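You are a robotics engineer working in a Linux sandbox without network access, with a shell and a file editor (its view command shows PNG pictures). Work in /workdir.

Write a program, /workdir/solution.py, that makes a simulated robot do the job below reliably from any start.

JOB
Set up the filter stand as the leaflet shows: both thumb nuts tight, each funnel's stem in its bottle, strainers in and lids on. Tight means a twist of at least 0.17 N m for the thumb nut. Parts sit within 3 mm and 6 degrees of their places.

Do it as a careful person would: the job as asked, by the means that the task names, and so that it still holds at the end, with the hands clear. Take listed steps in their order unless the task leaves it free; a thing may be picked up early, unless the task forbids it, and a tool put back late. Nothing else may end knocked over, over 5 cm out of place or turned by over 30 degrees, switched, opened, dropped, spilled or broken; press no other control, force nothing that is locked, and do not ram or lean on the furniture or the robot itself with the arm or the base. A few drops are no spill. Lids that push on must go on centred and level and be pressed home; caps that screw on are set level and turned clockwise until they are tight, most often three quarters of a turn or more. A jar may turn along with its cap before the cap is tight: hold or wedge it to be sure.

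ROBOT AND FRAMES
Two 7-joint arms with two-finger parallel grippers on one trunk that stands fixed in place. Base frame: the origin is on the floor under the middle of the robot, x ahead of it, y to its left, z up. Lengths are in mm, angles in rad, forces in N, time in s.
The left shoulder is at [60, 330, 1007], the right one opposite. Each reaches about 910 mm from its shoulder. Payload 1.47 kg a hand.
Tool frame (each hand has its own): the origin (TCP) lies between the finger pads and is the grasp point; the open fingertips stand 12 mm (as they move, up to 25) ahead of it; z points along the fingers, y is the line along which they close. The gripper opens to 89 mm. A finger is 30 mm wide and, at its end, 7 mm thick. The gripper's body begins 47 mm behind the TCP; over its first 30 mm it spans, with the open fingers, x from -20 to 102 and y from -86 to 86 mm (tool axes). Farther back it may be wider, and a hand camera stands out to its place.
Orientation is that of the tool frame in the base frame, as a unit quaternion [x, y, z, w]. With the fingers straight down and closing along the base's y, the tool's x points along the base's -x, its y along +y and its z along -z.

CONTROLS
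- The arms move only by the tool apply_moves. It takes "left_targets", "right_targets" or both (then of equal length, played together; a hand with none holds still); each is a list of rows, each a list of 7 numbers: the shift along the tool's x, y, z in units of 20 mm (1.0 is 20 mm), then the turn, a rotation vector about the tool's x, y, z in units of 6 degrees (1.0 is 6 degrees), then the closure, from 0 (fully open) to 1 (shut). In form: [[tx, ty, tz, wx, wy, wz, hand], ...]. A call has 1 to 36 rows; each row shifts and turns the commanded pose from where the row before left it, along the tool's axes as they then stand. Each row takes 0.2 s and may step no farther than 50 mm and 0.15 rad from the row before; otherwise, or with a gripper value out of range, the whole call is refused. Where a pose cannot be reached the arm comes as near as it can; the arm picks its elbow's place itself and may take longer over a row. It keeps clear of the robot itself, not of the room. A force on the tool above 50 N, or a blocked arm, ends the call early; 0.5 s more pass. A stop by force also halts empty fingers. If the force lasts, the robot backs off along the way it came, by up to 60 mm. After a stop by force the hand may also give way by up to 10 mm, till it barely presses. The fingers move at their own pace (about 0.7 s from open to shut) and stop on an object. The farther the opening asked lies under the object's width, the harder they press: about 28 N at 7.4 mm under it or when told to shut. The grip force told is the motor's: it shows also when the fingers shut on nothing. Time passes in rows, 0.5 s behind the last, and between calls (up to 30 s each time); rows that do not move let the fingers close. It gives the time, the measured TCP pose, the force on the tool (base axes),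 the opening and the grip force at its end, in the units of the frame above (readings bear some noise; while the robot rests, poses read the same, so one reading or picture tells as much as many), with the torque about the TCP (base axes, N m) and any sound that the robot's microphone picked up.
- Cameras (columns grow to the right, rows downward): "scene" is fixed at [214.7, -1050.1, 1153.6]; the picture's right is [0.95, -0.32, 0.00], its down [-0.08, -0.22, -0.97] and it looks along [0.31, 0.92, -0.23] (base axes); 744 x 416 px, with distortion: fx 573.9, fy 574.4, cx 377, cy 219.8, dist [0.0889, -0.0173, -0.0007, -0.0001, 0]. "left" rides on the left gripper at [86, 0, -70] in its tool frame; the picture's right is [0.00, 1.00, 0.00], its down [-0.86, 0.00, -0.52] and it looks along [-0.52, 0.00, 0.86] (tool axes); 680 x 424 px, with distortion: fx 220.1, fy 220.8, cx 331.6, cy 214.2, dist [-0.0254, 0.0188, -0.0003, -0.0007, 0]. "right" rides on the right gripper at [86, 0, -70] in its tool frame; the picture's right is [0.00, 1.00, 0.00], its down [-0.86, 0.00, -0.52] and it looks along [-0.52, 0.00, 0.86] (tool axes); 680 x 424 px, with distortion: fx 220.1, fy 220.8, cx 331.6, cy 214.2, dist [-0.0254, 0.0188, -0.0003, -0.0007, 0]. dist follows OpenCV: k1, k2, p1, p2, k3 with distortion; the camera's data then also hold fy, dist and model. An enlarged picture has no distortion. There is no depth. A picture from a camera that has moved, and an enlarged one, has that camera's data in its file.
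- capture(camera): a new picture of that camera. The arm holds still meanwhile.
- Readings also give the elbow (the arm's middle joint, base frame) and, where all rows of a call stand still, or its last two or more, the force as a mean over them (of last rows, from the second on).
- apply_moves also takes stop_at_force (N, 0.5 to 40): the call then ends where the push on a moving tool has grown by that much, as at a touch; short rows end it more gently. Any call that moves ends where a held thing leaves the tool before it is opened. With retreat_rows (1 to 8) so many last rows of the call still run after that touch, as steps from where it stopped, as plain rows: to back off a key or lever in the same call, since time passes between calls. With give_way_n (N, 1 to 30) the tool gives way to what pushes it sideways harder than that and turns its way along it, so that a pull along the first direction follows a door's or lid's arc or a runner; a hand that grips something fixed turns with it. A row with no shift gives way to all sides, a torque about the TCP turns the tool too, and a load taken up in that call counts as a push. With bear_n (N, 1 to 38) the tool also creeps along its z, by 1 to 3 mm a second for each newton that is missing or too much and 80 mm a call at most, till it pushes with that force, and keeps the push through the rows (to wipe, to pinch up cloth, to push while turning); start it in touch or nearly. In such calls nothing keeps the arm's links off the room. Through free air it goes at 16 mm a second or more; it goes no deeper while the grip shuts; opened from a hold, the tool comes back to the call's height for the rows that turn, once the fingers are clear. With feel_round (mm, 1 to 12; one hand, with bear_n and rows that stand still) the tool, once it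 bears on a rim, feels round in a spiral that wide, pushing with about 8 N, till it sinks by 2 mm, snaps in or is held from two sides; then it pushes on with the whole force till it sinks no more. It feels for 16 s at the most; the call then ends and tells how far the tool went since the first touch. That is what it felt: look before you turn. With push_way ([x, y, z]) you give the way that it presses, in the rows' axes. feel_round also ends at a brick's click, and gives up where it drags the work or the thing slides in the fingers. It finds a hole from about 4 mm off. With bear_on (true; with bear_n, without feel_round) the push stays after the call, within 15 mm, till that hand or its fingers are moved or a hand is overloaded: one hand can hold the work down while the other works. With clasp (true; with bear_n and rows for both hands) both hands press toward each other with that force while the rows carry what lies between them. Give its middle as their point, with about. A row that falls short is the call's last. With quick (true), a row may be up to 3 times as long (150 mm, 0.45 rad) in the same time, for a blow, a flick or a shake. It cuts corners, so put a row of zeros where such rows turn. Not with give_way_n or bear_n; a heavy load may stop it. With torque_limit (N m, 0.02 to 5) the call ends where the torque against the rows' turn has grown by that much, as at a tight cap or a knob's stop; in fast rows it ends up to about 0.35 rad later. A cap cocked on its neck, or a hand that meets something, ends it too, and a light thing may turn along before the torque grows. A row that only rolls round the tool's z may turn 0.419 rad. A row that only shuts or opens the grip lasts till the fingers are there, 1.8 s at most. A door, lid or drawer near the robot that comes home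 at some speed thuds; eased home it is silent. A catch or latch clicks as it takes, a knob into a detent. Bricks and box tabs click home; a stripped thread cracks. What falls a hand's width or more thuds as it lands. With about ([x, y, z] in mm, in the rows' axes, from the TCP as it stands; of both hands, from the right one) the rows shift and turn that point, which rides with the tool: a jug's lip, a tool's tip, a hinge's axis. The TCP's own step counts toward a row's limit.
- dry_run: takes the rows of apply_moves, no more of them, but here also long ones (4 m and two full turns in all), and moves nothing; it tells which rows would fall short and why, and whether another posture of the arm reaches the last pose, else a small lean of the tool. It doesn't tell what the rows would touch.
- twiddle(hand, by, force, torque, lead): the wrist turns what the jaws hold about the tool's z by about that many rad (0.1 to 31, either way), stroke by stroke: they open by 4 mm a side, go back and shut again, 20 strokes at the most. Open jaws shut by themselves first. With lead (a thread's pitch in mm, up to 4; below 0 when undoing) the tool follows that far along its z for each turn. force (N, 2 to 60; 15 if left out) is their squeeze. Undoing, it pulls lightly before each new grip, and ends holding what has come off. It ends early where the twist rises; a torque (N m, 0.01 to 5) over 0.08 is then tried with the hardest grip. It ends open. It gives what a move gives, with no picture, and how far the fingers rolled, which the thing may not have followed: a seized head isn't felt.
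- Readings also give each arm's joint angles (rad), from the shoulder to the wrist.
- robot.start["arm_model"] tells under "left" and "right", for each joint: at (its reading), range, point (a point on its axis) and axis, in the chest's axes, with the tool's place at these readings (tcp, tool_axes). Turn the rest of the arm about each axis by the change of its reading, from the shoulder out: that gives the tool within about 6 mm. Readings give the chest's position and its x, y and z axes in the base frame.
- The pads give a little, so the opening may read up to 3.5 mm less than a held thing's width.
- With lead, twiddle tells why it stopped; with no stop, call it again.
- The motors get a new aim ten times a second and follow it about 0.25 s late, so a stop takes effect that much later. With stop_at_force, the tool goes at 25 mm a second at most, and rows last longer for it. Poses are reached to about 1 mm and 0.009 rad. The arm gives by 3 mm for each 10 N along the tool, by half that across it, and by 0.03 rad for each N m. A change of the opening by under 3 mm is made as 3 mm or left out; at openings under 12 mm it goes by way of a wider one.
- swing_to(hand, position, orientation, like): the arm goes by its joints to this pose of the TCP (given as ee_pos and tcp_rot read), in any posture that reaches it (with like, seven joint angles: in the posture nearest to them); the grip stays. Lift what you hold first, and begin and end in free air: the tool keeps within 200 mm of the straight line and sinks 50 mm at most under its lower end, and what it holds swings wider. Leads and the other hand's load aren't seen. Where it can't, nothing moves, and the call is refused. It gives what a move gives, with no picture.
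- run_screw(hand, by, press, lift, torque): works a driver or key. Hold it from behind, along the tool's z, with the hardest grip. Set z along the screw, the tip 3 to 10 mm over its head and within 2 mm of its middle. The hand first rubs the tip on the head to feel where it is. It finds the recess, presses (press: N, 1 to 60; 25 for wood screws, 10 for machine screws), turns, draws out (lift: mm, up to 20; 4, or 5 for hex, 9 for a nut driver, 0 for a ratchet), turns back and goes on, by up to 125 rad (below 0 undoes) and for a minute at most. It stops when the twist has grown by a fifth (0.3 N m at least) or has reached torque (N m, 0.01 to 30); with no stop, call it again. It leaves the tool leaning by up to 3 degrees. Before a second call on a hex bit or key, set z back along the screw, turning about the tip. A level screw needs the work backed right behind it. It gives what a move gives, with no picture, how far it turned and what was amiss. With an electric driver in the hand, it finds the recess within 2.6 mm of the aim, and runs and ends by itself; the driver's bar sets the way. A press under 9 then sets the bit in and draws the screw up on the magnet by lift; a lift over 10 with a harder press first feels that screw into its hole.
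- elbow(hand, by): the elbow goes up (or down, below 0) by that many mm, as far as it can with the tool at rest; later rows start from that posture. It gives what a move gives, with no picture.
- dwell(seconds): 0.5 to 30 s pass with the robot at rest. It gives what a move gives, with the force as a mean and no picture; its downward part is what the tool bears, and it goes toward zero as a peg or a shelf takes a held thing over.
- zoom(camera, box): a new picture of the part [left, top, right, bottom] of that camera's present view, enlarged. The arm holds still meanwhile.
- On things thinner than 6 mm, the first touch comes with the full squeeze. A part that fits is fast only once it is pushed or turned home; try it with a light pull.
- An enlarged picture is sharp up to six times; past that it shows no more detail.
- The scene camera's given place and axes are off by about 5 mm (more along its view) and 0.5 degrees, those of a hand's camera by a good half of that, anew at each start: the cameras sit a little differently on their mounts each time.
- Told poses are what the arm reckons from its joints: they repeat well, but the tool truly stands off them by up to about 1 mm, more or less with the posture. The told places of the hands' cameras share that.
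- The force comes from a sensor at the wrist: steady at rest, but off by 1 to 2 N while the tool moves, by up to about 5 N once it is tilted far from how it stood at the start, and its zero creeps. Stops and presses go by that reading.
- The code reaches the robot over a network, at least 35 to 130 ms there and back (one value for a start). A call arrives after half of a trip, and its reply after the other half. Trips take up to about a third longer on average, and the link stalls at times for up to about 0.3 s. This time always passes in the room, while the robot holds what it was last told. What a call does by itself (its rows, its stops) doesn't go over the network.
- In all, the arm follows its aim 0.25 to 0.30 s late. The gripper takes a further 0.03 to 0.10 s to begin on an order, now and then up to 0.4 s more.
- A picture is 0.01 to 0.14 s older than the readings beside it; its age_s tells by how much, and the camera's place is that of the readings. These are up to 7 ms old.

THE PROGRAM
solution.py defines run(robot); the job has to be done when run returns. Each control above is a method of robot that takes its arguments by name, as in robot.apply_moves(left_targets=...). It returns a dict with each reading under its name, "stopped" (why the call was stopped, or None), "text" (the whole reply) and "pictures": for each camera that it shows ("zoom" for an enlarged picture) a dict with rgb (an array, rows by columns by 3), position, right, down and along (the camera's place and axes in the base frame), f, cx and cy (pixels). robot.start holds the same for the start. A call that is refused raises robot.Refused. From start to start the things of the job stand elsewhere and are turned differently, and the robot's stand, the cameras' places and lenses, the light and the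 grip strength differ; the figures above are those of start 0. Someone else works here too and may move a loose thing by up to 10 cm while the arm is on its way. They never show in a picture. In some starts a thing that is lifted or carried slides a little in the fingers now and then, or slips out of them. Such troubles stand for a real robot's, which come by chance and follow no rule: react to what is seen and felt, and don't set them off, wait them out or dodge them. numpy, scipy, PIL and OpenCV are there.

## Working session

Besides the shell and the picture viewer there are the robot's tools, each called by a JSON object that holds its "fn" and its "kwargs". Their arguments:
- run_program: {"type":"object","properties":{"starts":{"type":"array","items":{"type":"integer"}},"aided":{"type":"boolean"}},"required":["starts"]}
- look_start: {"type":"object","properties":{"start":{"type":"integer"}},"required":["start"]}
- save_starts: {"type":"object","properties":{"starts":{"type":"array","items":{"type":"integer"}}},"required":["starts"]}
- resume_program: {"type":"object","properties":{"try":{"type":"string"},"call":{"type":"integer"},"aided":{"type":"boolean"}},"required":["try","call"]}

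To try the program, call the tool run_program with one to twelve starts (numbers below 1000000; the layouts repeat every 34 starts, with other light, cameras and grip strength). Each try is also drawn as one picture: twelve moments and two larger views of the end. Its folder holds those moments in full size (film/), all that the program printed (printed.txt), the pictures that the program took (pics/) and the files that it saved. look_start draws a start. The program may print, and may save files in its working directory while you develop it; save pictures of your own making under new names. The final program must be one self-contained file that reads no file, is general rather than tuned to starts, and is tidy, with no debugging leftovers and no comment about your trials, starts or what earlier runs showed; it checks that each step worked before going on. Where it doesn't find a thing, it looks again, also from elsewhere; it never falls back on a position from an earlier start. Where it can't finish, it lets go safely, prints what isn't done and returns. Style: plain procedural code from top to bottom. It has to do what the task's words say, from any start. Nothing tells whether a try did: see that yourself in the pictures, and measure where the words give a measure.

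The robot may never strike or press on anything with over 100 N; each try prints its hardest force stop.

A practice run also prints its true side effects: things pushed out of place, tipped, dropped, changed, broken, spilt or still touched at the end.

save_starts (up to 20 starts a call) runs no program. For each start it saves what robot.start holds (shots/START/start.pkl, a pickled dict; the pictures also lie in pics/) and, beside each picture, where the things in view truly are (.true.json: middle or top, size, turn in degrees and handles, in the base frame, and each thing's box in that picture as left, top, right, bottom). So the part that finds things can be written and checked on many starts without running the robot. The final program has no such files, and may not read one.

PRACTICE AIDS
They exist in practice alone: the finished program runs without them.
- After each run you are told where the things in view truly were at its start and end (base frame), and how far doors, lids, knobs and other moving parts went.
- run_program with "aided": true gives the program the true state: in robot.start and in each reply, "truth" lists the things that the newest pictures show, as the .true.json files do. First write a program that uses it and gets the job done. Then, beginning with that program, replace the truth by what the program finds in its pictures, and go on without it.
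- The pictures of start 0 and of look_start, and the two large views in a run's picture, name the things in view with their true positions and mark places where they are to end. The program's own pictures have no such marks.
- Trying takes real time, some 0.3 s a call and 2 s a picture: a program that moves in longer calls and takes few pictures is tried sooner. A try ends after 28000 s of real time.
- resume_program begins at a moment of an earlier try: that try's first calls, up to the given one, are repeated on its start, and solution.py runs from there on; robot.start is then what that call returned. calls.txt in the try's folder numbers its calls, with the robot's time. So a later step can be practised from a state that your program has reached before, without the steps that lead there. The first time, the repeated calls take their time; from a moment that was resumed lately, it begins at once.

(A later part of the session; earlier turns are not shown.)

```bash
cd /workdir && cat src/50_plan.py
```

```text
# ---------------------------------------------------------------- keeping clear of things

def thing(kind, pose):
    """A thing on the table: where it is, where it was first found, and where it stood when it was last taken."""
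    return SimpleNamespace(kind=kind, pose=pose, home=pose, stood=pose, placed=kind == "base", lost=False, tight=False,
                           cornered=False, failed=[])


def all_of(kind):
    return [item for item in state.things if item.kind == kind]


def other_way_up(nut_pose):
    return nut_pose @ frame(height_of("nut") * UP, (np.pi, 0, 0))


def move_to(item, pose):
    """Gives a thing a new pose; the stand moves as one, but for the play that a stacked part has.

    The base and a nut look the same either way round, so they keep the way that they had.
    """
    if item.kind == "base" and pose[:3, 0] @ item.pose[:3, 0] < 0:
        pose = pose @ frame(turn=np.pi * UP)
    if item.kind == "nut" and pose[:3, 2] @ item.pose[:3, 2] < 0:
        pose = other_way_up(pose)
    change = pose @ inverse(item.pose)
    fixed = item.placed and item.kind not in STACKED
    for other in [other for other in state.things if other.placed] if fixed else [item]:
        other.pose = change @ other.pose


def box_points(low, high, spacing):
    axes = [np.linspace(a, b, int(np.ceil((b - a) / spacing)) + 1) for a, b in zip(low, high)]
    points = np.stack(np.meshgrid(*axes), axis=-1).reshape(-1, 3)
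    return points[((points == low) | (points == high)).any(axis=1)]


def hand_points(width):
    return points_of_hand(round(width))


@functools.cache
def points_of_hand(width):
    return np.vstack([box_points(low, high, 8 if high[2] > -30 else 14) for low, high in hand_boxes(width)])


def fingertips(width):
    return [(x, side * (width / 2 + out), tip_reach(width)) for x in (-15, 0, 15) for side in (-1, 1) for out in (0, 8)]


@functools.cache
def part_points(kind):
    points = []
    for body in SHAPES[kind]:
        for z in np.linspace(body.z[0], body.z[-1], int((body.z[-1] - body.z[0]) / 12) + 2) if body.solid else ():
            a, b = np.interp(z, body.z, body.a), np.interp(z, body.z, body.b)
            angle = np.arange(12) * np.pi / 6
            points.append(np.c_[a * np.cos(angle), a * np.sin(angle), z + 0 * angle] if body.round
                          else box_points(np.array([-a, -b, z]), np.array([a, b, z]), 12))
    return np.vstack(points)


def gap_to(item, points):
    """The least distance from the points to a thing, its holes taken as filled."""
    x, y, z = carry(inverse(item.pose), points).T
    gap = np.inf
    for body in SHAPES[item.kind]:
        if body.solid:
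            a, b = np.interp(z, body.z, body.a), np.interp(z, body.z, body.b)
            side = np.hypot(x, y) - a if body.round else np.maximum(abs(x) - a, abs(y) - b)
            beyond = np.maximum(body.z[0] - z, z - body.z[-1])
            gaps = np.where((side > 0) & (beyond > 0), np.hypot(side, beyond), np.maximum(side, beyond))
            gap = min(gap, gaps.min())
    return gap


def clearance(points, items):
    low, high = points.min(axis=0) - 170, points.max(axis=0) + 170
    near = [item for item in items if ((item.pose[:2, 3] > low[:2]) & (item.pose[:2, 3] < high[:2])).all()]
    points = points[points[:, 2] < TABLE + 280]
    return min([gap_to(item, points) for item in near if len(points)] + [100.0])


def gap_to_twin(kind, points, items):
    return clearance(points, [item for item in items if item.kind == kind])


def on_twin(kind, pose, items):
    """Whether a part at this pose would have its lower half in the other part of its kind."""
    return gap_to_twin(kind, carry(pose, np.array_split(part_points(kind), 2)[0]), items) < -4


def on_plan(plan, points):
    """What a plan of the table holds under the points."""
    return sample(plan, (points[None, :, :2] - CORNER) / CELL)[0]


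def room_clearance(points):
    """The gap to the side wall and to the leaflet, with 15 mm in hand."""
    return min(state.wall - points[:, 1].max(), gap_to(state.leaflet, points) - 15)


def gaps_at(hand, joints, points, items):
    """In a posture, the gaps from the hand's points to the things, from the arm to them, and from both to the room."""
    tool, axes, pivots = forward(hand, joints)
    wrist, elbow, points = pivots[5], pivots[3], carry(tool, points)
    forearm = axes[4] * np.sign(axes[4] @ (elbow - wrist))
    balls = np.vstack([wrist + np.outer((-50, 0, 50), axes[5]), wrist + np.outer((70, 140, 210), forearm),
                       carry(tool, [(0, 0, -247), (0, 0, -200)])])
    return np.array([clearance(points, items), min(clearance(balls, items), balls[:, 2].min() - TABLE) - 50,
                     min(room_clearance(points), room_clearance(balls) - 50, state.wall - 135 - elbow[1])])


def crossings(hand, start, over, last):
    """Ways across from one posture to another, each as (stops of a swing or None for a straight move, postures).

    The left arm's last way bows out from the side wall.
    """
    straight = postures_along(hand, start, over)
    if abs(straight[-1] - last).max() < 0.45 and all(supple(hand, joints) for joints in straight[1:]):
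        yield None, straight
    for count, bow in [(1, 0), (2, 0), (3, 0)] + [(3, -100)] * (hand == "left"):
        stops = [posture(hand, shifted(over[len(over) * i // count], (0, bow, 0))) for i in range(1, count)] + [last]
        if all(supple(hand, joints) for joints in stops[:-1]):
            yield stops, np.vstack([np.linspace(a, b, 2 + 16 // count) for a, b in zip([start] + stops, stops)])


def route(hand, goal):
    """The lowest way to a pose that keeps clear of everything: the poses up, over and down, and a swing's stops."""
    start, held = state.aim[hand], state.held[hand]
    points = np.vstack([hand_points(width)[::3] for width in (width_of(hand), 88.8 * (1 - state.closure[hand]))])
    if held:
        points = np.vstack([hand_points(width_of(hand))[::3], carry(held.in_hand, part_points(held.kind))])
    items = [item for item in state.things if item is not held]
    now, wanted = follow(hand, joints_of(hand), start), posture(hand, goal)
    needed = [np.minimum((16, 10, 10), gaps_at(hand, joints, points, items) - 2) for joints in (now, wanted)]
    short = norm(goal[:2, 3] - start[:2, 3]) < 30 and norm(turn_of(inverse(start) @ goal)) < 0.3
    level = TABLE + (120 if state.surveyed else 230)
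    drop = max(pose[2, 3] - carry(pose, points)[:, 2].min() for pose in (start, goal))
    limit = max(628, stretch(hand, start), stretch(hand, goal))
    best = (-np.inf,)
    for height in (min(start[2, 3], goal[2, 3]) if short else level + drop) + np.arange(0, 240, 20):
        tops = [within_reach(hand, shifted(pose, max(0, height - pose[2, 3]) * UP), limit) for pose in (start, goal)]
        up, down = steps_to(start, tops[0], 30), steps_to(tops[1], goal, 30)
        rise, fall = postures_along(hand, now, up), postures_along(hand, wanted, steps_to(goal, tops[1], 30))
        over = [within_reach(hand, pose, limit) for pose in between(hand, *tops, 30, wrist=rise[-1][6])]
        ends = min((gaps_at(hand, joints, points, items) - least).min()
                   for leg, least in zip((rise, fall), needed) for joints in leg)
        for stops, postures in crossings(hand, rise[-1], over, fall[-1]):
            near = short and not stops
            least = np.maximum(np.minimum(*needed), (-np.inf if near else 20, -np.inf, -np.inf))
            sag = 0 if near else min(carry(forward(hand, joints)[0], points)[:, 2].min() for joints in postures) - level
            margin = min(ends, sag + 10, *((gaps_at(hand, q, points, items) - least).min() for q in postures))
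            if margin >= 0:
                return up, over, down, stops
            if margin > best[0] + 1:
                best = margin, up, over, down, stops
    if best[0] < -20:
        raise Trouble(f"no clear way for the {hand} hand")
    return best[1:]


def travel(hand, goal):
    """Takes a hand to a pose in free air, with the other hand out of the way."""
    other = HANDS[1 - HANDS.index(hand)]
    if state.busy == other:
        park(other)
    state.busy = hand
    up, over, down, stops = route(hand, goal)
    if not stops:
        return glide(hand, up + over + down)
    glide(hand, [state.aim[hand]] + up)
    for stop in stops:
        swing(hand, stop)
    return glide(hand, over[-1:] + down)


def park(hand):
    travel(hand, tool_pose((480, 300, 1400), 0, 70 * DEG) if hand == "left" else tool_pose((420, -470, 1100), 0))
    state.busy = None


# ---------------------------------------------------------------- choosing a grip

# Ways to hold a part: the width there, the lowest and the highest place for the fingertips, and how far they may
# reach past its axis where it lies. All but the first serve only to shift or turn a part that has toppled.
Grip = collections.namedtuple("Grip", "width low high room")
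GRIPS = {"bottle": [Grip(48, 38, 62, 22), Grip(48, 4, 20, 22), Grip(22.6, 79.5, 90.5, 20)],
         "post": [Grip(14, 108, 130, 5.5), Grip(14, 60, 80, 5.5), Grip(14, 5, 35, 5.5)],
         "bridge": [Grip(58, 1.5, 10.5, 0)], "nut": [Grip(24, 1.5, 11.5, 10)],
         "funnel": [Grip(54, 69.5, 80.5, 25), Grip(7.2, 5, 28, 6)], "strainer": [Grip(54, 41.8, 49.5, 25)],
         "lid": [Grip(14, 13.5, 25, 5), Grip(54, 1.5, 22, 15)]}

# How far a part goes down from where it enters until it sits.
ENTRY = {"bottle": 6, "post": 18, "bridge": 23.5, "nut": 11.5, "funnel": 68, "strainer": 40, "lid": 6}

# The thread's pitch, and half of the turn that the hand gives a nut in one stroke.
PITCH, STROKE = 1.25, 45 * DEG

# For a change of grip on a toppled part: the lean (degrees) at which it may be let go, and at which it then rests.
RELEASES = {"bottle": ((0, 0), (90, 90)), "post": ((90, 90),), "bridge": ((0, 0),), "nut": ((0, 0), (25, 0), (90, 90)),
            "funnel": ((70.5, 70.5), (100, 70.5), (180, 180)), "strainer": ((58, 58), (95, 58), (180, 180)),
            "lid": ((0, 0), (30, 0), (55, 0), (138.5, 138.5))}


def resting(kind, x, y, z, lean, yaw):
    """The pose of a part whose top leans toward yaw, with its middle over x, y and its lowest point at z."""
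    pose = frame(turn=yaw * UP) @ frame(turn=(0, lean, 0)) @ frame((0, 0, -height_of(kind) / 2))
    return shifted(pose, (x, y, z - carry(pose, part_points(kind))[:, 2].min()))


def toppled(part):
    return lean_of(part.pose) > 25 * DEG


@functools.cache
def grip_on(kind, grip, heading, tilt, along, lying):
    """The tool's pose in the frame of a part that it holds at a tilt from its axis; None if the palm is in the way.

    The more the hand is tilted, the farther the leading corner of its fingertips reaches past the axis.
    """
    width, low, high, room = grip
    slant, side, flipped = np.arcsin(abs(np.sin(tilt))), -1 if tilt < 0 else 1, abs(tilt) > np.pi / 2
    past = min(8, slant / (3 * DEG) - 15, room - 30 * np.cos(slant) if lying and slant > 0.9 else np.inf)
    tool = (frame(turn=heading * UP) @ tool_pose((side * past + along, 0, high if flipped else low), 0, tilt)
            @ frame((15 * (-side if flipped else side), 0, -tip_reach(width))))
    body = np.vstack([box_points(*box, 4) for box in hand_boxes(width)[[0, 2, 3]]])
    return tool if gap_to(thing(kind, np.eye(4)), carry(tool, body)) > 3 else None


def lifted(tool, rise):
    """The pose drawn up, square to the line along which the fingers close."""
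    way = UP - tool[2, 1] * tool[:3, 1]
    return shifted(tool, rise * way / way[2])


def rise_over(part, tool):
    """How far the hand goes up from its grip until the fingertips are level with the part's top."""
    return carry(part.pose, part_points(part.kind))[:, 2].max() - carry(tool, fingertips(part.grip.width))[:, 2].min()


def draw_out(part):
    """How far a part has to go straight up to be free of what it stands in."""
    foot = part.pose[None, :3, 3] + UP
    holders = [item for item in state.things if item is not part and gap_to(item, foot) < 3]
    return max([0] + [item.pose[2, 3] + height_of(item.kind) - part.pose[2, 3] for item in holders]) + 18


def grip_cost(hand, tool, width, opening, lift, items):
    """How awkward it is to work at this pose and up to lift above it; inf where it can't be done."""
    if tool[2, 2] > -np.cos(60 * DEG) or abs(tool[2, 1]) > 0.55:
        return np.inf
    roll = abs(wrap(heading_of(tool) - bearing(hand, tool[:3, 3])))
    reach = max(stretch(hand, tool), stretch(hand, shifted(tool, lift * UP)))
    if roll > 150 * DEG or reach > 633:
        return np.inf
    points, tips = carry(tool, hand_points(opening)), carry(tool, fingertips(width))
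    room = room_clearance(points)
    if room < -15 or min(points[:, 2].min(), tips[:, 2].min(), TABLE + clearance(tips, items)) < TABLE - 1.5:
        return np.inf
    on_rest = (on_plan(state.bridge_rest, points) * (points[:, 2] < TABLE + 15)).any() and tips[:, 2].min() < TABLE + 10
    points = np.vstack([carry(lifted(tool, 2), hand_points(opening)),
                        carry(lifted(tool, 25), hand_points(opening))[points[:, 2] < tool[2, 3] + 70]])
    bridge = [item for item in items if item.kind == "bridge" and item.placed]
    gap = clearance(points, [item for item in items if not (item.kind == "bridge" and item.placed)])
    roofed = [thing("room under the bridge", item.pose) for item in bridge]
    if min(gap, clearance(points, bridge)) < 0.5 or clearance(points, roofed) < 4:
        return np.inf
    blind = clearance(carry(tool, np.linspace((86, 0, -70), (20, 0, 10), 8)), items) < 12
    return (20 / (gap + 1) + max(0, 25 - room) / 8 + max(0, reach - 600) / 15 + (roll / (150 * DEG)) ** 2 * 0.7 + blind
            + np.arccos(min(1.0, -tool[2, 2])) / (24 * DEG) + 4 * abs(tool[2, 1]) + 8 * on_rest)


def fits_round(kind, pose, tool, points):
    """Whether the hand's points pass a part on their way down to this pose of the tool."""
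    swept = np.vstack([carry(lifted(tool, rise), points) for rise in (0, 8, 16, 24)])
    return gap_to(thing(kind, pose), swept) > 1


def arm_fits(hand, tool, points, items):
    """Whether the arm reaches a pose with room to move, clear of the things and of the room."""
    joints = posture(hand, tool)
    return comfortable(hand, joints, tool) and (gaps_at(hand, joints, points, items)[1:] > (5, -15)).all()


def grips_at(part, pose, choices, task):
    """For each choice (hand, grip, tilt, along) that can "take", "rest" or "seat" a part at a pose: (cost, tool)."""
    kind, grips = part.kind, {}
    items = [item for item in state.things if item is not part]
    margin, rise = (16, draw_out(part)) if task == "take" else (9, ENTRY[kind] + 6 if task == "seat" else 28)
    strokes = kind == "nut" and task == "seat"
    steps = {"post": 90, "bridge": 180, "nut": 30 if pose[2, 3] > TABLE + 20 else 5}
    step = steps.get(kind, 5 if task == "take" and not toppled(part) else 15)
    for hand, grip, tilt, along in choices:
        headings = np.arange(0, 360, step) * DEG
        if strokes:
            headings = bearing(hand, pose[:3, 3]) - yaw_of(pose) + STROKE * np.array([1, 0, -1])
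        holds = [grip_on(kind, grip, heading, tilt, along, toppled(part)) for heading in headings]
        tools = [pose @ hold for hold in holds if hold is not None]
        options = [(grip_cost(hand, tool, grip.width, grip.width + margin, rise, items), tool) for tool in tools]
        options = [(max(options, key=first)[0], tools[0])] if strokes and tools else sorted(options, key=first)
        points = hand_points(grip.width + margin)
        between_pads = box_points(np.array([-15, 0, -25]), np.array([15, 0, 0]), 5) + tip_reach(grip.width) * UP
        for cost, tool in options[:12]:
            if (cost < np.inf and gap_to_twin(kind, carry(tool, between_pads), items) > 2
                    and fits_round(kind, pose, tool, points) and arm_fits(hand, tool, points, items)):
                grips[hand, grip, tilt, along] = cost + abs(along) / 40 + 3 * GRIPS[kind].index(grip), tool
                break
    return grips


def best_pair(part, picks, places):
    """The cheapest choice that works at both ends, as (cost, choice, tool's pose at the one end and at the other)."""
    pairs = [(picks[choice][0] + places[choice][0] + 3 * part.failed.count(choice), choice, picks[choice][1],
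              places[choice][1]) for choice in picks if choice in places]
    return min(pairs, key=first, default=(np.inf,))


def rests_for(part, gap=25):
    """Poses on bare table at which a part may be let go, each with the pose that it then takes; near ones first."""
    kind, room = part.kind, cv2.distanceTransform(state.bare.astype(np.uint8), cv2.DIST_L2, 5) * CELL
    items = [item for item in state.things if item is not part]
    spots = itertools.product(np.arange(360, state.leaflet.pose[0, 3] - 200, 40), np.arange(-360, state.wall - 80, 40))
    for x, y in sorted(spots, key=lambda spot: norm(spot - part.pose[:2, 3])):
        for leans in RELEASES[kind] if toppled(part) else [(0, 0)]:
            for yaw in np.arange(0, 360, 30 if leans[0] or kind == "bridge" else 360) * DEG:
                poses = [resting(kind, x, y, TABLE, lean * DEG, yaw) for lean in leans]
                points = carry(poses[1], part_points(kind))
                if on_plan(room, points).min() > 20 and clearance(points, items) > gap:
                    yield poses


def plan_move(part, seat):
    """The best move of a part: to its seat or, where no one grip does that, to a rest on the table on the way there.

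    Gives the choice of grip, the tool's poses at both ends, and the pose at that rest or None.
    On a standing part, a hand that leans toward its camera serves only to fetch it out of a corner.
    """
    grips = GRIPS[part.kind][:None if toppled(part) else 1]
    tilts = np.arange(-176, 180, 8) if toppled(part) else np.arange(-32, 60, 8)
    alongs = (0, -20, 20, -40, 40) if part.kind == "bridge" else (0,)
    choices = list(itertools.product(HANDS, grips, tilts * DEG, alongs))
    final = [choice for choice in choices if choice[1] == grips[0] and (choice[2] >= 0 or toppled(part))]
    places = grips_at(part, part.pose if seat is None else seat, final, "seat")
    picks = places if seat is None else grips_at(part, part.pose, choices, "take")
    best = *best_pair(part, picks, places), None
    rests = rests_for(part) if picks and places and best[0] == np.inf else ()
    for number, (release, rest) in enumerate(rests):
        cost, *move = best_pair(part, picks, grips_at(part, release, picks, "rest"))
        if cost < best[0]:
            cost += min(30, best_pair(part, grips_at(part, rest, places, "take"), places)[0])
            best = (cost, *move, rest) if cost < best[0] else best
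        if best[0] < min(picks.values(), key=first)[0] + 6 + number / 8:
            break
    part.cornered = best[0] == np.inf
    if part.cornered:
        raise Trouble(f"no grip reaches the {part.kind} and its place")
    return best[1:]


def pushes_for(part, items):
    """Level shifts that take a part toward open table in easy reach, the best first."""
    points, middle = carry(part.pose, part_points(part.kind)), middle_of(part.kind, part.pose)
    options = []
    for way in np.arange(0, 360, 15) * DEG:
        shift = 50 * np.array([np.cos(way), np.sin(way), 0])
        end = (middle + shift)[:2]
        outside = end - np.clip(end, (state.front + 80, -300), (620, state.wall - 110))
        gaps = [clearance(points + share * shift, items) for share in (0, 0.3, 0.6, 1)]
        if min(gaps) > min(gaps[0], 0) - 2 and (outside[0] > -40 or shift[0] > 0):
            options.append((norm(outside) - min(gaps[-1], 60), shift))
    return [shift for _, shift in sorted(options, key=first)]


def plan_push(part):
    """How shut fingers can push a cornered part free: the hand and the tool's poses at both ends, or None."""
    items, points = [item for item in state.things if item is not part], hand_points(0)
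    middle = middle_of(part.kind, part.pose)
    heights = (3, 29) if middle[2] > TABLE + 20 else (3,)
    for shift in pushes_for(part, items):
        options = []
        for heading, tilt, height in itertools.product(range(0, 360, 15), range(-32, 50, 8), heights):
            tool = tool_pose(middle, heading * DEG, tilt * DEG)
            tips = carry(tool, fingertips(0))
            tool = shifted(tool, (*(middle - tips.mean(axis=0))[:2], TABLE + height - tips[:, 2].min()))
            while not fits_round(part.kind, part.pose, shifted(tool, shift / 25), points):
                tool = shifted(tool, -shift / 12)
            for hand in HANDS:
                cost = sum(grip_cost(hand, shifted(tool, t * shift), 0, 0, 30, items) for t in (0, 0.5, 1))
                options.append((cost + height / 10, hand, tool, shifted(tool, shift)))
        for cost, hand, *ends in sorted(options, key=first):
            if cost < np.inf and all(arm_fits(hand, end, points, items) for end in ends):
                return hand, *ends
    return None
```

```bash
cd /workdir && cat src/65_find.py; cat build.sh rs.sh dev.py xq.py
```

```text
# ---------------------------------------------------------------- finding the parts

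# The plan of the table: the x and y of its corner, its cells' size, and its columns (along x) and rows.
CORNER, CELL, CELLS = np.array([270.0, -520.0]), 1.5, (420, 770)

# Colours as (green / the table's green, red / green, blue / green).
COLOURS = {"base": (0.5, 0.8, 1.22), "rack": (0.8, 1.2, 0.76), "bridge": (1.15, 1.0, 0.98), "lid": (0.32, 2.8, 0.98),
           "bottle": (0.44, 1.42, 0.66), "funnel": (0.62, 0.95, 1.0), "strainer": (0.32, 0.96, 1.02),
           "nut": (0.38, 1.0, 1.0)}

# The heights above the table at which a part may stand, the height and radii of its ring, and where its colour is.
RINGS = {"lid": ((0,), 9.5, (27,), 18), "bottle": ((0,), 92, (10.5,), 15), "funnel": ((0, 10), 82, (27, 24.6), 9),
         "strainer": ((0, 38), 51, (27, 23.3), 9), "nut": ((26, 0), 13, (12.2,), 8),
         "bridge": ((0, 5, 10), 12, (24,), 27)}


def tint_of(view):
    """The picture's log colours against the table's, and a fourth channel that is 0 where the gripper is."""
    if view.tint is None:
        pixels = view.rgb[::6, ::6].reshape(-1, 3).astype(np.float32) + 3
        light = pixels.mean(axis=1)
        table = (np.ptp(pixels, axis=1) < 0.22 * light) & (light > np.percentile(light, 35))
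        tint = np.log((view.rgb.astype(np.float32) + 3) / np.median(pixels[table] if table.any() else pixels, axis=0))
        rows, columns = np.mgrid[4:tint.shape[0]:8, 4:tint.shape[1]:8]
        rays = np.stack([(columns - view.cx) / view.fx, (rows - view.cy) / view.fy, np.ones(rows.shape)], axis=-1)
        clear = in_sight(view, carry(view.pose, 400 * rays.reshape(-1, 3))) | (rows.ravel() < 8)
        clear = cv2.resize(clear.reshape(rows.shape).astype(np.float32), tint.shape[1::-1]) > 0.99
        view.tint = np.dstack([tint, clear]).astype(np.float32)
    return view.tint


def from_above(views, z):
    """The level at height z as the pictures show it: its mean colour, and the edges on which they agree."""
    colour, edges = np.zeros((*CELLS[::-1], 3), np.float32), np.zeros(CELLS[::-1], np.complex64)
    count = np.zeros(CELLS[::-1], np.float32)
    level = np.array([[CELL, 0, CORNER[0]], [0, CELL, CORNER[1]], [0, 0, z], [0, 0, 1]])
    for view in views:
        plan = cv2.warpPerspective(tint_of(view), pinhole(view) @ level, CELLS,
                                   flags=cv2.INTER_LINEAR | cv2.WARP_INVERSE_MAP)
        seen = cv2.erode((plan[..., 3] > 0.99).astype(np.uint8), np.ones((3, 3)))
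        left, top, width, height = cv2.boundingRect(seen)
        if width and height:
            part = np.s_[top:top + height, left:left + width]
            plan, seen = plan[part][..., :3], seen[part]
            slope = cv2.Scharr(plan, cv2.CV_32F, 1, 0) + 1j * cv2.Scharr(plan, cv2.CV_32F, 0, 1)
            doubled = (slope ** 2).sum(axis=2)
            edges[part] += seen * doubled / (abs(doubled) + 2.0)
            colour[part] += seen[..., None] * plan
            count[part] += seen
    return colour / np.maximum(count, 1)[..., None], edges / (count + 0.3)


def likeness(kind, colour):
    """From 0 to 1, how near log colours are to a part's own."""
    red, green, blue = np.moveaxis(colour, -1, 0)
    off = (np.stack([green, red - green, blue - green], axis=-1) - np.log(COLOURS[kind]).astype(np.float32))
    return np.exp(-0.5 * norm(off / np.float32((0.3, 0.3 if kind == "lid" else 0.11, 0.15))) ** 2)


def along_ring(image, radius, edges=False):
    """For each cell, the mean of a plan along a ring round it, or how well its edges follow that ring."""
    steps = np.arange(-int(radius / CELL) - 3, int(radius / CELL) + 4) * CELL
    spot = steps[None] + 1j * steps[:, None]
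    ring = np.exp(-0.5 * (abs(spot) - radius) ** 2)
    ring /= ring.sum()
    if not edges:
        return cv2.filter2D(image, -1, ring)
    ring = ring * np.exp(2j * np.angle(spot))
    return cv2.filter2D(image.real.copy(), -1, ring.real) + cv2.filter2D(image.imag.copy(), -1, ring.imag)


def ring_spots(kind, views):
    """Poses at which the pictures show a part's ring in its colour, the clearest first."""
    feet, height, radii, tinted = RINGS[kind]
    spots = []
    for foot in feet:
        colour, edges = from_above(views, TABLE + foot + height)
        score = (np.mean([along_ring(edges, radius, edges=True) for radius in radii], axis=0)
                 * np.sqrt(np.maximum(along_ring(likeness(kind, colour), tinted), 0)))
        if kind in ("funnel", "strainer"):
            score *= 1 - along_ring(likeness("rack", colour), 25.5)
        for row, column in zip(*np.nonzero((score == ndimage.maximum_filter(score, 15)) & (score > 0.08))):
            spots.append((score[row, column], upright(*(CORNER + CELL * np.array([column, row])), TABLE + foot)))
    return sorted(spots, key=lambda spot: -spot[0])


def patch_spots(kind, views):
    """Poses that the large patches of a part's colour give, the largest first."""
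    colour, _ = from_above(views, TABLE + height_of(kind))
    mask = cv2.morphologyEx((likeness(kind, colour) > 0.35).astype(np.uint8), cv2.MORPH_OPEN, np.ones((5, 5)))
    full = 4 * SHAPES[kind][0].a[0] * SHAPES[kind][0].b[0] / CELL ** 2
    spots = []
    for contour in cv2.findContours(mask, cv2.RETR_EXTERNAL, cv2.CHAIN_APPROX_SIMPLE)[0]:
        middle, (length, width), angle = cv2.minAreaRect(contour)
        if length * width > 0.45 * full:
            yaw = (angle + 90 * (length < width)) * DEG
            spots.append((min(length * width / full, 1), upright(*(CORNER + CELL * np.array(middle)), TABLE, yaw)))
    return sorted(spots, key=lambda spot: -spot[0])


def bridge_spots(views):
    """Poses that pairs of rings give which lie as far apart as the bridge's holes."""
    spots = []
    for (one, a), (other, b) in itertools.combinations(ring_spots("bridge", views)[:30], 2):
        x, y, z = (a - b)[:3, 3]
        if abs(np.hypot(x, y) - 2 * BOTTLE_X) < 5 and abs(z) < 6:
            spots.append((np.sqrt(one * other), upright(*(a + b)[:3, 3] / 2, np.arctan2(y, x))))
    return sorted(spots, key=lambda spot: -spot[0])


def best_views(kind, pose, views, count=3):
    """The pictures that show a part at this pose most nearly whole and from above."""
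    points = carry(pose, part_points(kind))
    ranks = [in_sight(view, points).mean() - norm((view.pose - pose)[:2, 3]) / 2000 for view in views]
    return [views[i] for i in np.argsort(ranks)[::-1][:count] if ranks[i] > 0.4]


def find(kind, views, count, known):
    """Up to so many parts of a kind that the pictures show apart from the known things, the surest first."""
    if kind in ("base", "rack"):
        spots, freedom = patch_spots(kind, views), free(25, 25, yaw=6)
    elif kind == "bridge":
        spots, freedom = bridge_spots(views), None
    else:
        spots, freedom = ring_spots(kind, views), free(3, 3)
    solid = [item for item in known if item.kind not in ("rack", "block")]
    for rack in (item for item in known if item.kind == "rack" and kind in ("funnel", "strainer")):
        spots = [(clearness, pose) for clearness, pose in spots
                 if (gap_to(rack, pose[None, :3, 3] * (1, 1, 0) + (TABLE + 40) * UP) < 0) == (pose[2, 3] > TABLE)]
    found, tried = [], []
    for clearness, pose in spots:
        top = carry(pose, [(0, 0, height_of(kind))])
        taken = any(gap_to(item, top * (1, 1, 0) + item.pose[2, 3] * UP + 0.9 * height_of(item.kind) * UP) < 5
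                    for item in solid)
        again = any(norm((pose - other)[:3, 3]) < 8 for other in tried)
        if taken or again or len(tried) >= count + 4 or (found and clearness < 0.3 * spots[0][0]):
            continue
        tried.append(pose)
        ways = free(4, 4, 6, 18, 5, 3, pose) if freedom is None else freedom
        pose, score, _ = fit(kind, pose, best_views(kind, pose, views), ways, solid, spacing=3.0)
        if score > SURE[kind]:
            found.append((score * np.sqrt(clearness), thing(kind, pose)))
    parts = []
    for _, part in sorted(found, key=lambda pair: -pair[0]):
        if all(norm((part.pose - other.pose)[:2, 3]) > 22 for other in parts):
            parts.append(part)
    return parts[:count]


def find_posts(nuts, views):
    """The block and its posts, which stand in a row beside the two nuts."""
    x, y, _ = (nuts[0].pose - nuts[-1].pose)[:3, 3] if nuts else (0, 0, 0)
    options = []
    for yaw in np.arctan2(y, x) + np.array([0, np.pi]) if abs(np.hypot(x, y) - 60) < 5 else ():
        block = upright(*(nuts[0].pose + nuts[1].pose)[:2, 3] / 2, TABLE, yaw) @ frame((0, 25, 0))
        for nut in nuts:
            nut.pose = upright(*nut.pose[:3, 3], yaw)
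        poses = [block @ frame((side * 30, 22, 6)) for side in (-1, 1)]
        fits = [fit("post", pose, best_views("post", pose, views), free(2, 2), spacing=3.0) for pose in poses]
        posts = [thing("post", pose) for pose, score, _ in fits if score > SURE["post"]]
        options.append((sum(score for _, score, _ in fits), [thing("block", block)] + posts))
    return max(options, key=lambda option: option[0])[1] if options else []


def find_borders(bare):
    """From the plan of the bare table: the x of its front edge, the y of the side wall, and the leaflet.

    The leaflet's foot is the long straight border behind the parts.
    """
    front, wall = (bare.mean(axis=0) > 0.2).argmax(), np.flatnonzero(bare.mean(axis=1) > 0.3)[-1]
    border = ndimage.correlate1d(bare.astype(np.float32), (1, 0, 0, 0, -1), axis=1, mode="nearest")
    border[:, :front + int(320 / CELL)] = 0
    tent, options = SHAPES["leaflet"][0], []
    for yaw in np.arange(-18, 19) * DEG:
        ends = carry(upright(50, 150, 0, yaw), np.outer((-1, 1), (0, tent.b[0] / CELL, 0)))
        line = cv2.line(np.zeros((301, 101), np.float32), *np.rint(ends[:, :2]).astype(int).tolist(), 1)
        _, score, _, cell = cv2.minMaxLoc(cv2.filter2D(border, -1, line, borderType=cv2.BORDER_CONSTANT))
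        options.append((score, upright(*(CORNER + CELL * np.array(cell)), TABLE, yaw)))
    leaflet = thing("leaflet", max(options, key=first)[1] @ frame((tent.a[0], 0, 0)))
    return *(CORNER + CELL * np.array([front, wall - 3])), leaflet


# The share of its outline that has to lie on edges for a part to count as seen.
SURE = {"base": 0.25, "rack": 0.2, "bridge": 0.22, "lid": 0.25, "bottle": 0.22, "funnel": 0.15, "strainer": 0.15,
        "nut": 0.28, "post": 0.2}
#!/bin/bash
# build.sh            -> final ; build.sh dev [extra.py] -> with dev wrapper
cd /workdir
if [ -z "$1" ]; then cat src/[1-9]*.py > solution.py; else cat src/[1-9]*.py dev.py $2 > solution.py; fi
python3 -m py_compile solution.py && wc -l solution.py
#!/bin/bash
# rs.sh run n [until] [extras]: build a resume program
echo "RESUME=('$1',$2); UNTIL='${3:-lid}'" > /workdir/x0.py; /workdir/build.sh dev "${4-xq.py} x5.py x0.py"


# ======== development wrapper
import pickle as _pk, time as _tm, os as _os, sys as _sys, copy as _cp, traceback as _tb
LOG=[]; VERBOSE=[True]; EXTRA={'survey':[]}; SHORT=[]
np.set_printoptions(suppress=True,linewidth=250,precision=2)
_out=open('trace.txt','w'); _print=print
def trace(*a): _print(*a,file=_out,flush=True)
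def print(*a): trace('!!',*a); _print('@%d'%getattr(state,'n',0),*a)
def pstr(p): return '%s r%s'%(p[:3,3].round(2),(turn_of(p)/DEG).round(2))
_call=call
def call(control,**k):
    try: r=_call(control,**k)
    except Trouble as t: print('REFUSED',t,np.round(k.get('like',0),2),joints_of(k.get('hand',state.busy))); raise
    state.n=getattr(state,'n',0)+1
    ex=[l for l in r['text'].split('\n') if not l.startswith(('left_','right_','time','chest','left joints','right joints','stops so','hardest'))]
    if control not in('zoom','capture'):
        h=k.get('hand') or ('left' if 'left_targets' in k else 'right' if 'right_targets' in k else state.busy or 'right')
        fn=[f.name for f in _tb.extract_stack()[:-1] if f.name not in('drive','glide','slide','<listcomp>')][-1]
        trace('   #%d %.0fs %s %s'%(state.n,r['time'],fn,h[0]),len(k.get(h+'_targets',[])),r[h+'_ee_pos'],'F',r[h+'_force'],'T',r[h+'_torque'],'w',r[h+'_gripper_width'],r[h+'_gripper_force'],'Ey',int(r[h+'_elbow'][1]),'J',np.round(r[h+'_joint angles'],1),ex or '')
    return r
_make_view=make_view
def make_view(*a,**k):
    v=_make_view(*a,**k); v.n=getattr(state,'n',0); return v
def small(v):
    if not hasattr(v,'copy'):
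        v.copy=SimpleNamespace(**{**vars(v),'tint':None,'rgb':cv2.imencode('.jpg',v.rgb,[1,95,cv2.IMWRITE_JPEG_SAMPLING_FACTOR,cv2.IMWRITE_JPEG_SAMPLING_FACTOR_444])[1].ravel()})
    v.copy.pose=v.pose; return v.copy
_T0=_tm.time()
_fit=fit
def fit(kind,pose,views,freedom,others=(),pivot=None,spacing=2.0):
    r=_fit(kind,pose,views,freedom,others,pivot,spacing)
    if not views or QUIET[0]: return r
    LOG.append(dict(kind=kind,start=pose,views=[small(v) for v in views],freedom=np.array(freedom),others=[SimpleNamespace(kind=o.kind,pose=o.pose.copy()) for o in others],k=dict(pivot=pivot,spacing=spacing),result=r))
    fn=[f.name for f in _tb.extract_stack()[:-1] if f.name not in('refit','best_fit','<listcomp>')][-1]
    trace('  fit%d @%d'%(len(LOG)-1,views[-1].n),fn,kind,pstr(r[0]),'d',(r[0]-pose)[:3,3].round(1),'s %.2f w %.2f'%r[1:])
    return r
_look_down=look_down
def look_down(*a,**k):
    v=_look_down(*a,**k); EXTRA['survey']+=[small(x) for x in v]; return v
_choose=plan_move
def plan_move(part,goal):
    t=_tm.time(); r=_choose(part,goal); trace(' grip',r[0][0],'w %d tilt %.0f along %d'%(r[0][1].width,r[0][2]/DEG,r[0][3]),'head %.0f %.0f'%(heading_of(r[1])/DEG,heading_of(r[2])/DEG),'from',pstr(part.pose),'rest',None if r[3] is None else pstr(r[3]),'%.1fs'%(_tm.time()-t)); return r
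_search=search_for
def search_for(part,*a):
    trace('== search @%d'%state.n,part.kind,pstr(part.pose)); checkpoint(('search',part.kind)); r=_search(part,*a); r and print('found',part.kind,middle_of(part.kind,part.pose).round(),'lean %.0f'%(lean_of(part.pose)/DEG)); return r
_match=best_match
def best_match(kind,spot,guesses,views,known):
    QUIET[0]=True; t=_tm.time(); r=_match(kind,spot,guesses,views,known); QUIET[0]=False
    LOG.append(dict(kind=kind,start=r[1],views=[small(v) for v in views],spot=spot,guesses=guesses,others=[SimpleNamespace(kind=o.kind,pose=o.pose.copy()) for o in known],result=(r[1] if r[1] is not None else np.eye(4),r[0],0)))
    trace('  match%d @%d'%(len(LOG)-1,state.n),kind,spot.round(),'s %.2f'%r[0],r[1] is not None and (middle_of(kind,r[1]).round(),round(lean_of(r[1])/DEG)),'%.0fs'%(_tm.time()-t)); return r
QUIET=[False]
_lih=look_in_hand
def look_in_hand(hand,part):
    a=part.in_hand; _lih(hand,part); D=part.in_hand@inverse(a); trace(' inhand',(carry(D,(0,0,12))-(0,0,12)).round(2),(turn_of(D)/DEG).round(2))
_insert=insert
def insert(hand,part,side,place):
    _insert(hand,part,side,place); trace(' depth',(part.pose-seat_of(part.kind,side))[:3,3].round(2))
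_look_back=look_back
def look_back(hand,part,side):
    _look_back(hand,part,side)
    if part.kind in STACKED: trace(' offcentre',part.kind,-off_centre(part,side).round(2),'%.1f'%norm(off_centre(part,side)))
def checkpoint(tag):
    d={k:v for k,v in vars(state).items() if k not in('robot','reading','lens')}
    d['lens']={h:SimpleNamespace(**{**vars(v),'rgb':v.rgb.shape}) for h,v in state.lens.items()}
    if 'old_edges' in d: CK['maps']=(d.pop('old_edges').astype(np.float16),d.pop('bare'))
    cp={id(o):SimpleNamespace(**{**vars(o),'failed':[],'grip':tuple(getattr(o,'grip',()) or ())}) for o in state.things}
    d['things']=list(cp.values()); d['held']={h:o and cp[id(o)] for h,o in state.held.items()}
    CK[state.n]=_pk.dumps((tag,d))
CK={}
def restore(robot,run,n):
    import glob
    ck=_pk.load(open(glob.glob('/workdir/runs/%s*/ck.pkl'%run)[0],'rb')); tag,d=_pk.loads(ck[n])
    if 'maps' in ck: state.old_edges,state.bare=ck['maps'][0].astype(np.float32),ck['maps'][1]
    state.bridge_rest=np.zeros(CELLS[::-1],np.uint8); state.front,state.wall,state.leaflet=find_borders(state.bare); vars(state).update(d); state.robot=robot; state.reading=robot.start
    for v in state.lens.values(): v.rgb=np.zeros(v.rgb,np.uint8)
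    for o in state.things: vars(o).update({**vars(thing(o.kind,o.pose)),**vars(o)}); o.placed|=o.kind=='base'; o.grip=Grip(*o.grip) if len(getattr(o,'grip',()))==4 else GRIPS.get(o.kind,[None])[0]
    return tag
_mount=mount
def mount(kind,side):
    trace('=====',kind,side,'@%d'%state.n,'real %.0f cpu %.0f rss %d'%(_tm.time()-_T0,_tm.process_time(),__import__('resource').getrusage(0).ru_maxrss/1000)); checkpoint(('mount',kind,side)); _mount(kind,side)
_screw=screw_down
def screw_down(hand,nut,*a):
    trace('== screw @%d'%state.n); checkpoint(('screw',hand,*a)); FS.clear(); n=state.n; _screw(hand,nut,*a)
    trace(' screwed: calls',state.n-n,'tilt %.0f'%(np.arccos(-tool_of(hand)[2,2])/DEG),'firm (at call, peak, force)',FS)
FS=[]; _fs=firm_stroke
def firm_stroke(hand,*a):
    n=state.n; r=_fs(hand,*a); FS.append((n,round(float(r),2))); return r
def dump():
    _pk.dump((LOG,EXTRA),open('log.pkl','wb')); _pk.dump(CK,open('ck.pkl','wb'))
NAMES={'filter stand base':'base','funnel bridge':'bridge','square post':'post','catch bottle':'bottle','plastic funnel':'funnel','cone strainer':'strainer','strainer lid':'lid','thumb nut':'nut','funnel rack':'rack'}
def true_things(tr):
    return [thing(NAMES[t['name']],upright(t['centre'][0],t['centre'][1],t['foot_top_z'][0],t['yaw']*DEG)) for t in tr if t['name'] in NAMES]
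_run=run
def run(robot):
    try: _run(robot)
    finally: dump()

# quick scan: no screwing
def screw_down(hand,nut): state.held[hand]=None; nut.tight=True
_sw=sits_well
def sits_well(part,*a): return part.tight or _sw(part,*a)
_lb=look_back
def look_back(hand,part,side):
    if part.kind=='nut': part.pose=shifted(seat_of('nut',side),8*UP)
    else: _lb(hand,part,side)
```

```bash
cd /workdir; ls runs | tail -12; grep -n "match\|found" runs/055*/trace.txt runs/056*/trace.txt runs/057*/trace.txt | head -70
```

```text
053_start176
053_start177
053_start178
054_start173
054_start176
054_start179
054_start180
054_start181
054_start182
055_start180
056_start180
057_start180
runs/055_start180/trace.txt:5:  match0 @203 nut [603. 126.] s 0.41 (array([603., 126., 749.]), 1) 1s
runs/055_start180/trace.txt:6:  match1 @203 nut [603. 126.] s 0.42 (array([603., 126., 749.]), 1) 1s
runs/055_start180/trace.txt:7:!! found nut [603. 126. 749.] lean 1
runs/055_start180/trace.txt:12:  match2 @207 nut [603. 126.] s 0.42 (array([603., 126., 749.]), 2) 1s
runs/055_start180/trace.txt:13:  match3 @207 nut [603. 126.] s 0.42 (array([603., 126., 749.]), 2) 1s
runs/055_start180/trace.txt:14:!! found nut [603. 126. 749.] lean 2
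runs/055_start180/trace.txt:43:  match8 @233 funnel [520. -40.] s 0.41 (array([518., -37., 782.]), 1) 2s
runs/055_start180/trace.txt:44:  match9 @233 funnel [518. -37.] s 0.41 (array([518., -37., 782.]), 1) 2s
runs/055_start180/trace.txt:45:!! found funnel [518. -37. 782.] lean 1
runs/055_start180/trace.txt:55:  match10 @243 nut [603. 126.] s 0.40 (array([603., 126., 749.]), 2) 1s
runs/055_start180/trace.txt:56:  match11 @243 nut [603. 126.] s 0.40 (array([603., 126., 750.]), 2) 0s
runs/055_start180/trace.txt:57:!! found nut [603. 126. 750.] lean 2
runs/057_start180/trace.txt:5:  match0 @203 nut [603. 126.] s 0.42 (array([603., 127., 749.]), 1) 1s
runs/057_start180/trace.txt:6:  match1 @203 nut [603. 127.] s 0.42 (array([603., 127., 749.]), 1) 1s
runs/057_start180/trace.txt:7:!! found nut [603. 127. 749.] lean 1
runs/057_start180/trace.txt:12:  match2 @207 nut [603. 127.] s 0.33 (array([603., 126., 748.]), 1) 1s
runs/057_start180/trace.txt:13:  match3 @207 nut [603. 126.] s 0.33 (array([603., 126., 748.]), 1) 1s
runs/057_start180/trace.txt:14:!! found nut [603. 126. 748.] lean 1
runs/057_start180/trace.txt:43:  match8 @233 funnel [520. -40.] s 0.31 (array([525., -32., 757.]), 70) 2s
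runs/057_start180/trace.txt:44:  match9 @233 funnel [525. -32.] s 0.31 (array([525., -32., 757.]), 70) 1s
runs/057_start180/trace.txt:45:!! found funnel [525. -32. 757.] lean 70
runs/057_start180/trace.txt:56:  match10 @244 nut [603. 126.] s 0.46 (array([603., 127., 748.]), 1) 0s
runs/057_start180/trace.txt:57:  match11 @244 nut [603. 127.] s 0.46 (array([603., 127., 748.]), 1) 0s
runs/057_start180/trace.txt:58:!! found nut [603. 127. 748.] lean 1
runs/057_start180/trace.txt:111:  match24 @286 nut [603. 126.] s 0.45 (array([603., 126., 748.]), 1) 1s
runs/057_start180/trace.txt:112:  match25 @286 nut [603. 126.] s 0.45 (array([603., 126., 748.]), 1) 1s
runs/057_start180/trace.txt:113:!! found nut [603. 126. 748.] lean 179
runs/057_start180/trace.txt:141:  match30 @311 nut [ 560. -120.] s 0.48 (array([ 564., -117.,  753.]), 90) 0s
runs/057_start180/trace.txt:142:  match31 @311 nut [ 564. -117.] s 0.48 (array([ 564., -117.,  753.]), 90) 0s
runs/057_start180/trace.txt:143:!! found nut [ 564. -117.  753.] lean 90
runs/057_start180/trace.txt:190:  match44 @348 nut [477. 177.] s 0.07 (array([511., 166., 746.]), 0) 1s
runs/057_start180/trace.txt:207:  match50 @365 nut [434.  36.] s 0.00 False 0s
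runs/057_start180/trace.txt:212:  match51 @371 nut [536.  12.] s 0.10 (array([537.,   4., 752.]), 90) 0s
runs/057_start180/trace.txt:213:  match52 @371 nut [537.   4.] s 0.11 (array([535.,   6., 754.]), 83) 0s
runs/057_start180/trace.txt:218:  match53 @377 nut [496. 224.] s 0.14 (array([510., 220., 752.]), 90) 0s
runs/057_start180/trace.txt:219:  match54 @377 nut [510. 220.] s 0.16 (array([511., 224., 758.]), 85) 1s
runs/057_start180/trace.txt:243:  match60 @409 nut [561. -44.] s 0.11 (array([559., -33., 746.]), 0) 0s
runs/057_start180/trace.txt:244:  match61 @409 nut [559. -33.] s 0.14 (array([531.,   3., 752.]), 90) 0s
runs/057_start180/trace.txt:247:  match62 @413 nut [ 568. -520.] s 0.24 (array([ 574., -547.,  752.]), 90) 0s
runs/057_start180/trace.txt:248:  match63 @413 nut [ 574. -547.] s 0.24 (array([ 574., -547.,  752.]), 90) 1s
runs/057_start180/trace.txt:249:!! found nut [ 574. -547.  752.] lean 90
runs/057_start180/trace.txt:260:  match64 @422 nut [ 574. -547.] s 0.24 (array([ 573., -547.,  752.]), 90) 1s
runs/057_start180/trace.txt:261:  match65 @422 nut [ 573. -547.] s 0.22 (array([ 568., -537.,  752.]), 90) 1s
runs/057_start180/trace.txt:262:!! found nut [ 573. -547.  752.] lean 90
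runs/057_start180/trace.txt:275:  match68 @431 nut [ 563. -552.] s 0.21 (array([ 570., -555.,  748.]), 92) 1s
runs/057_start180/trace.txt:276:  match69 @431 nut [ 570. -555.] s 0.20 (array([ 570., -555.,  748.]), 92) 1s
runs/057_start180/trace.txt:288:  match75 @443 nut [560. -46.] s 0.12 (array([559., -33., 746.]), 0) 0s
runs/057_start180/trace.txt:289:  match76 @443 nut [559. -33.] s 0.14 (array([558., -33., 747.]), 2) 0s
runs/057_start180/trace.txt:294:  match77 @449 nut [ 568. -520.] s 0.24 (array([ 569., -553.,  751.]), 92) 1s
runs/057_start180/trace.txt:295:  match78 @449 nut [ 569. -553.] s 0.24 (array([ 569., -553.,  751.]), 92) 1s
runs/057_start180/trace.txt:296:!! found nut [ 569. -553.  751.] lean 92
runs/057_start180/trace.txt:305:  match79 @456 nut [ 569. -553.] s 0.24 (array([ 569., -554.,  750.]), 92) 1s
runs/057_start180/trace.txt:306:  match80 @456 nut [ 569. -554.] s 0.24 (array([ 570., -555.,  748.]), 92) 1s
runs/057_start180/trace.txt:318:  match86 @468 nut [561. -44.] s 0.11 (array([558., -34., 746.]), 0) 0s
runs/057_start180/trace.txt:319:  match87 @468 nut [558. -34.] s 0.15 (array([531.,  -1., 752.]), 90) 0s
runs/057_start180/trace.txt:324:  match88 @474 nut [ 568. -520.] s 0.20 (array([ 574., -548.,  752.]), 90) 1s
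runs/057_start180/trace.txt:325:  match89 @474 nut [ 574. -548.] s 0.22 (array([ 574., -548.,  752.]), 90) 1s
runs/057_start180/trace.txt:330:  match90 @480 nut [430. -56.] s 0.00 False 0s
runs/057_start180/trace.txt:355:  match96 @513 nut [434.  35.] s 0.00 False 0s
runs/057_start180/trace.txt:362:  match97 @521 nut [536.  11.] s 0.10 (array([536.,   2., 752.]), 90) 0s
runs/057_start180/trace.txt:363:  match98 @521 nut [536.   2.] s 0.10 (array([531.,   3., 752.]), 90) 0s
runs/057_start180/trace.txt:368:  match99 @527 nut [496. 227.] s 0.12 (array([510., 220., 752.]), 90) 0s
runs/057_start180/trace.txt:369:  match100 @527 nut [510. 220.] s 0.16 (array([510., 217., 760.]), 85) 1s
runs/057_start180/trace.txt:375:  match101 @534 nut [696.  72.] s 0.00 False 0s
runs/057_start180/trace.txt:382:  match102 @542 nut [ 495. -358.] s 0.00 False 0s
runs/057_start180/trace.txt:385:  match103 @546 nut [ 528. -349.] s 0.00 False 0s
runs/057_start180/trace.txt:416:  match109 @589 nut [270. 272.] s 0.00 False 0s
runs/057_start180/trace.txt:422:  match110 @596 nut [ 639. -499.] s 0.12 (array([ 669., -499.,  752.]), 90) 0s
runs/057_start180/trace.txt:423:  match111 @596 nut [ 669. -499.] s 0.14 (array([ 667., -500.,  753.]), 90) 1s
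runs/057_start180/trace.txt:426:  match112 @600 nut [ 270. -280.] s 0.00 False 0s
```

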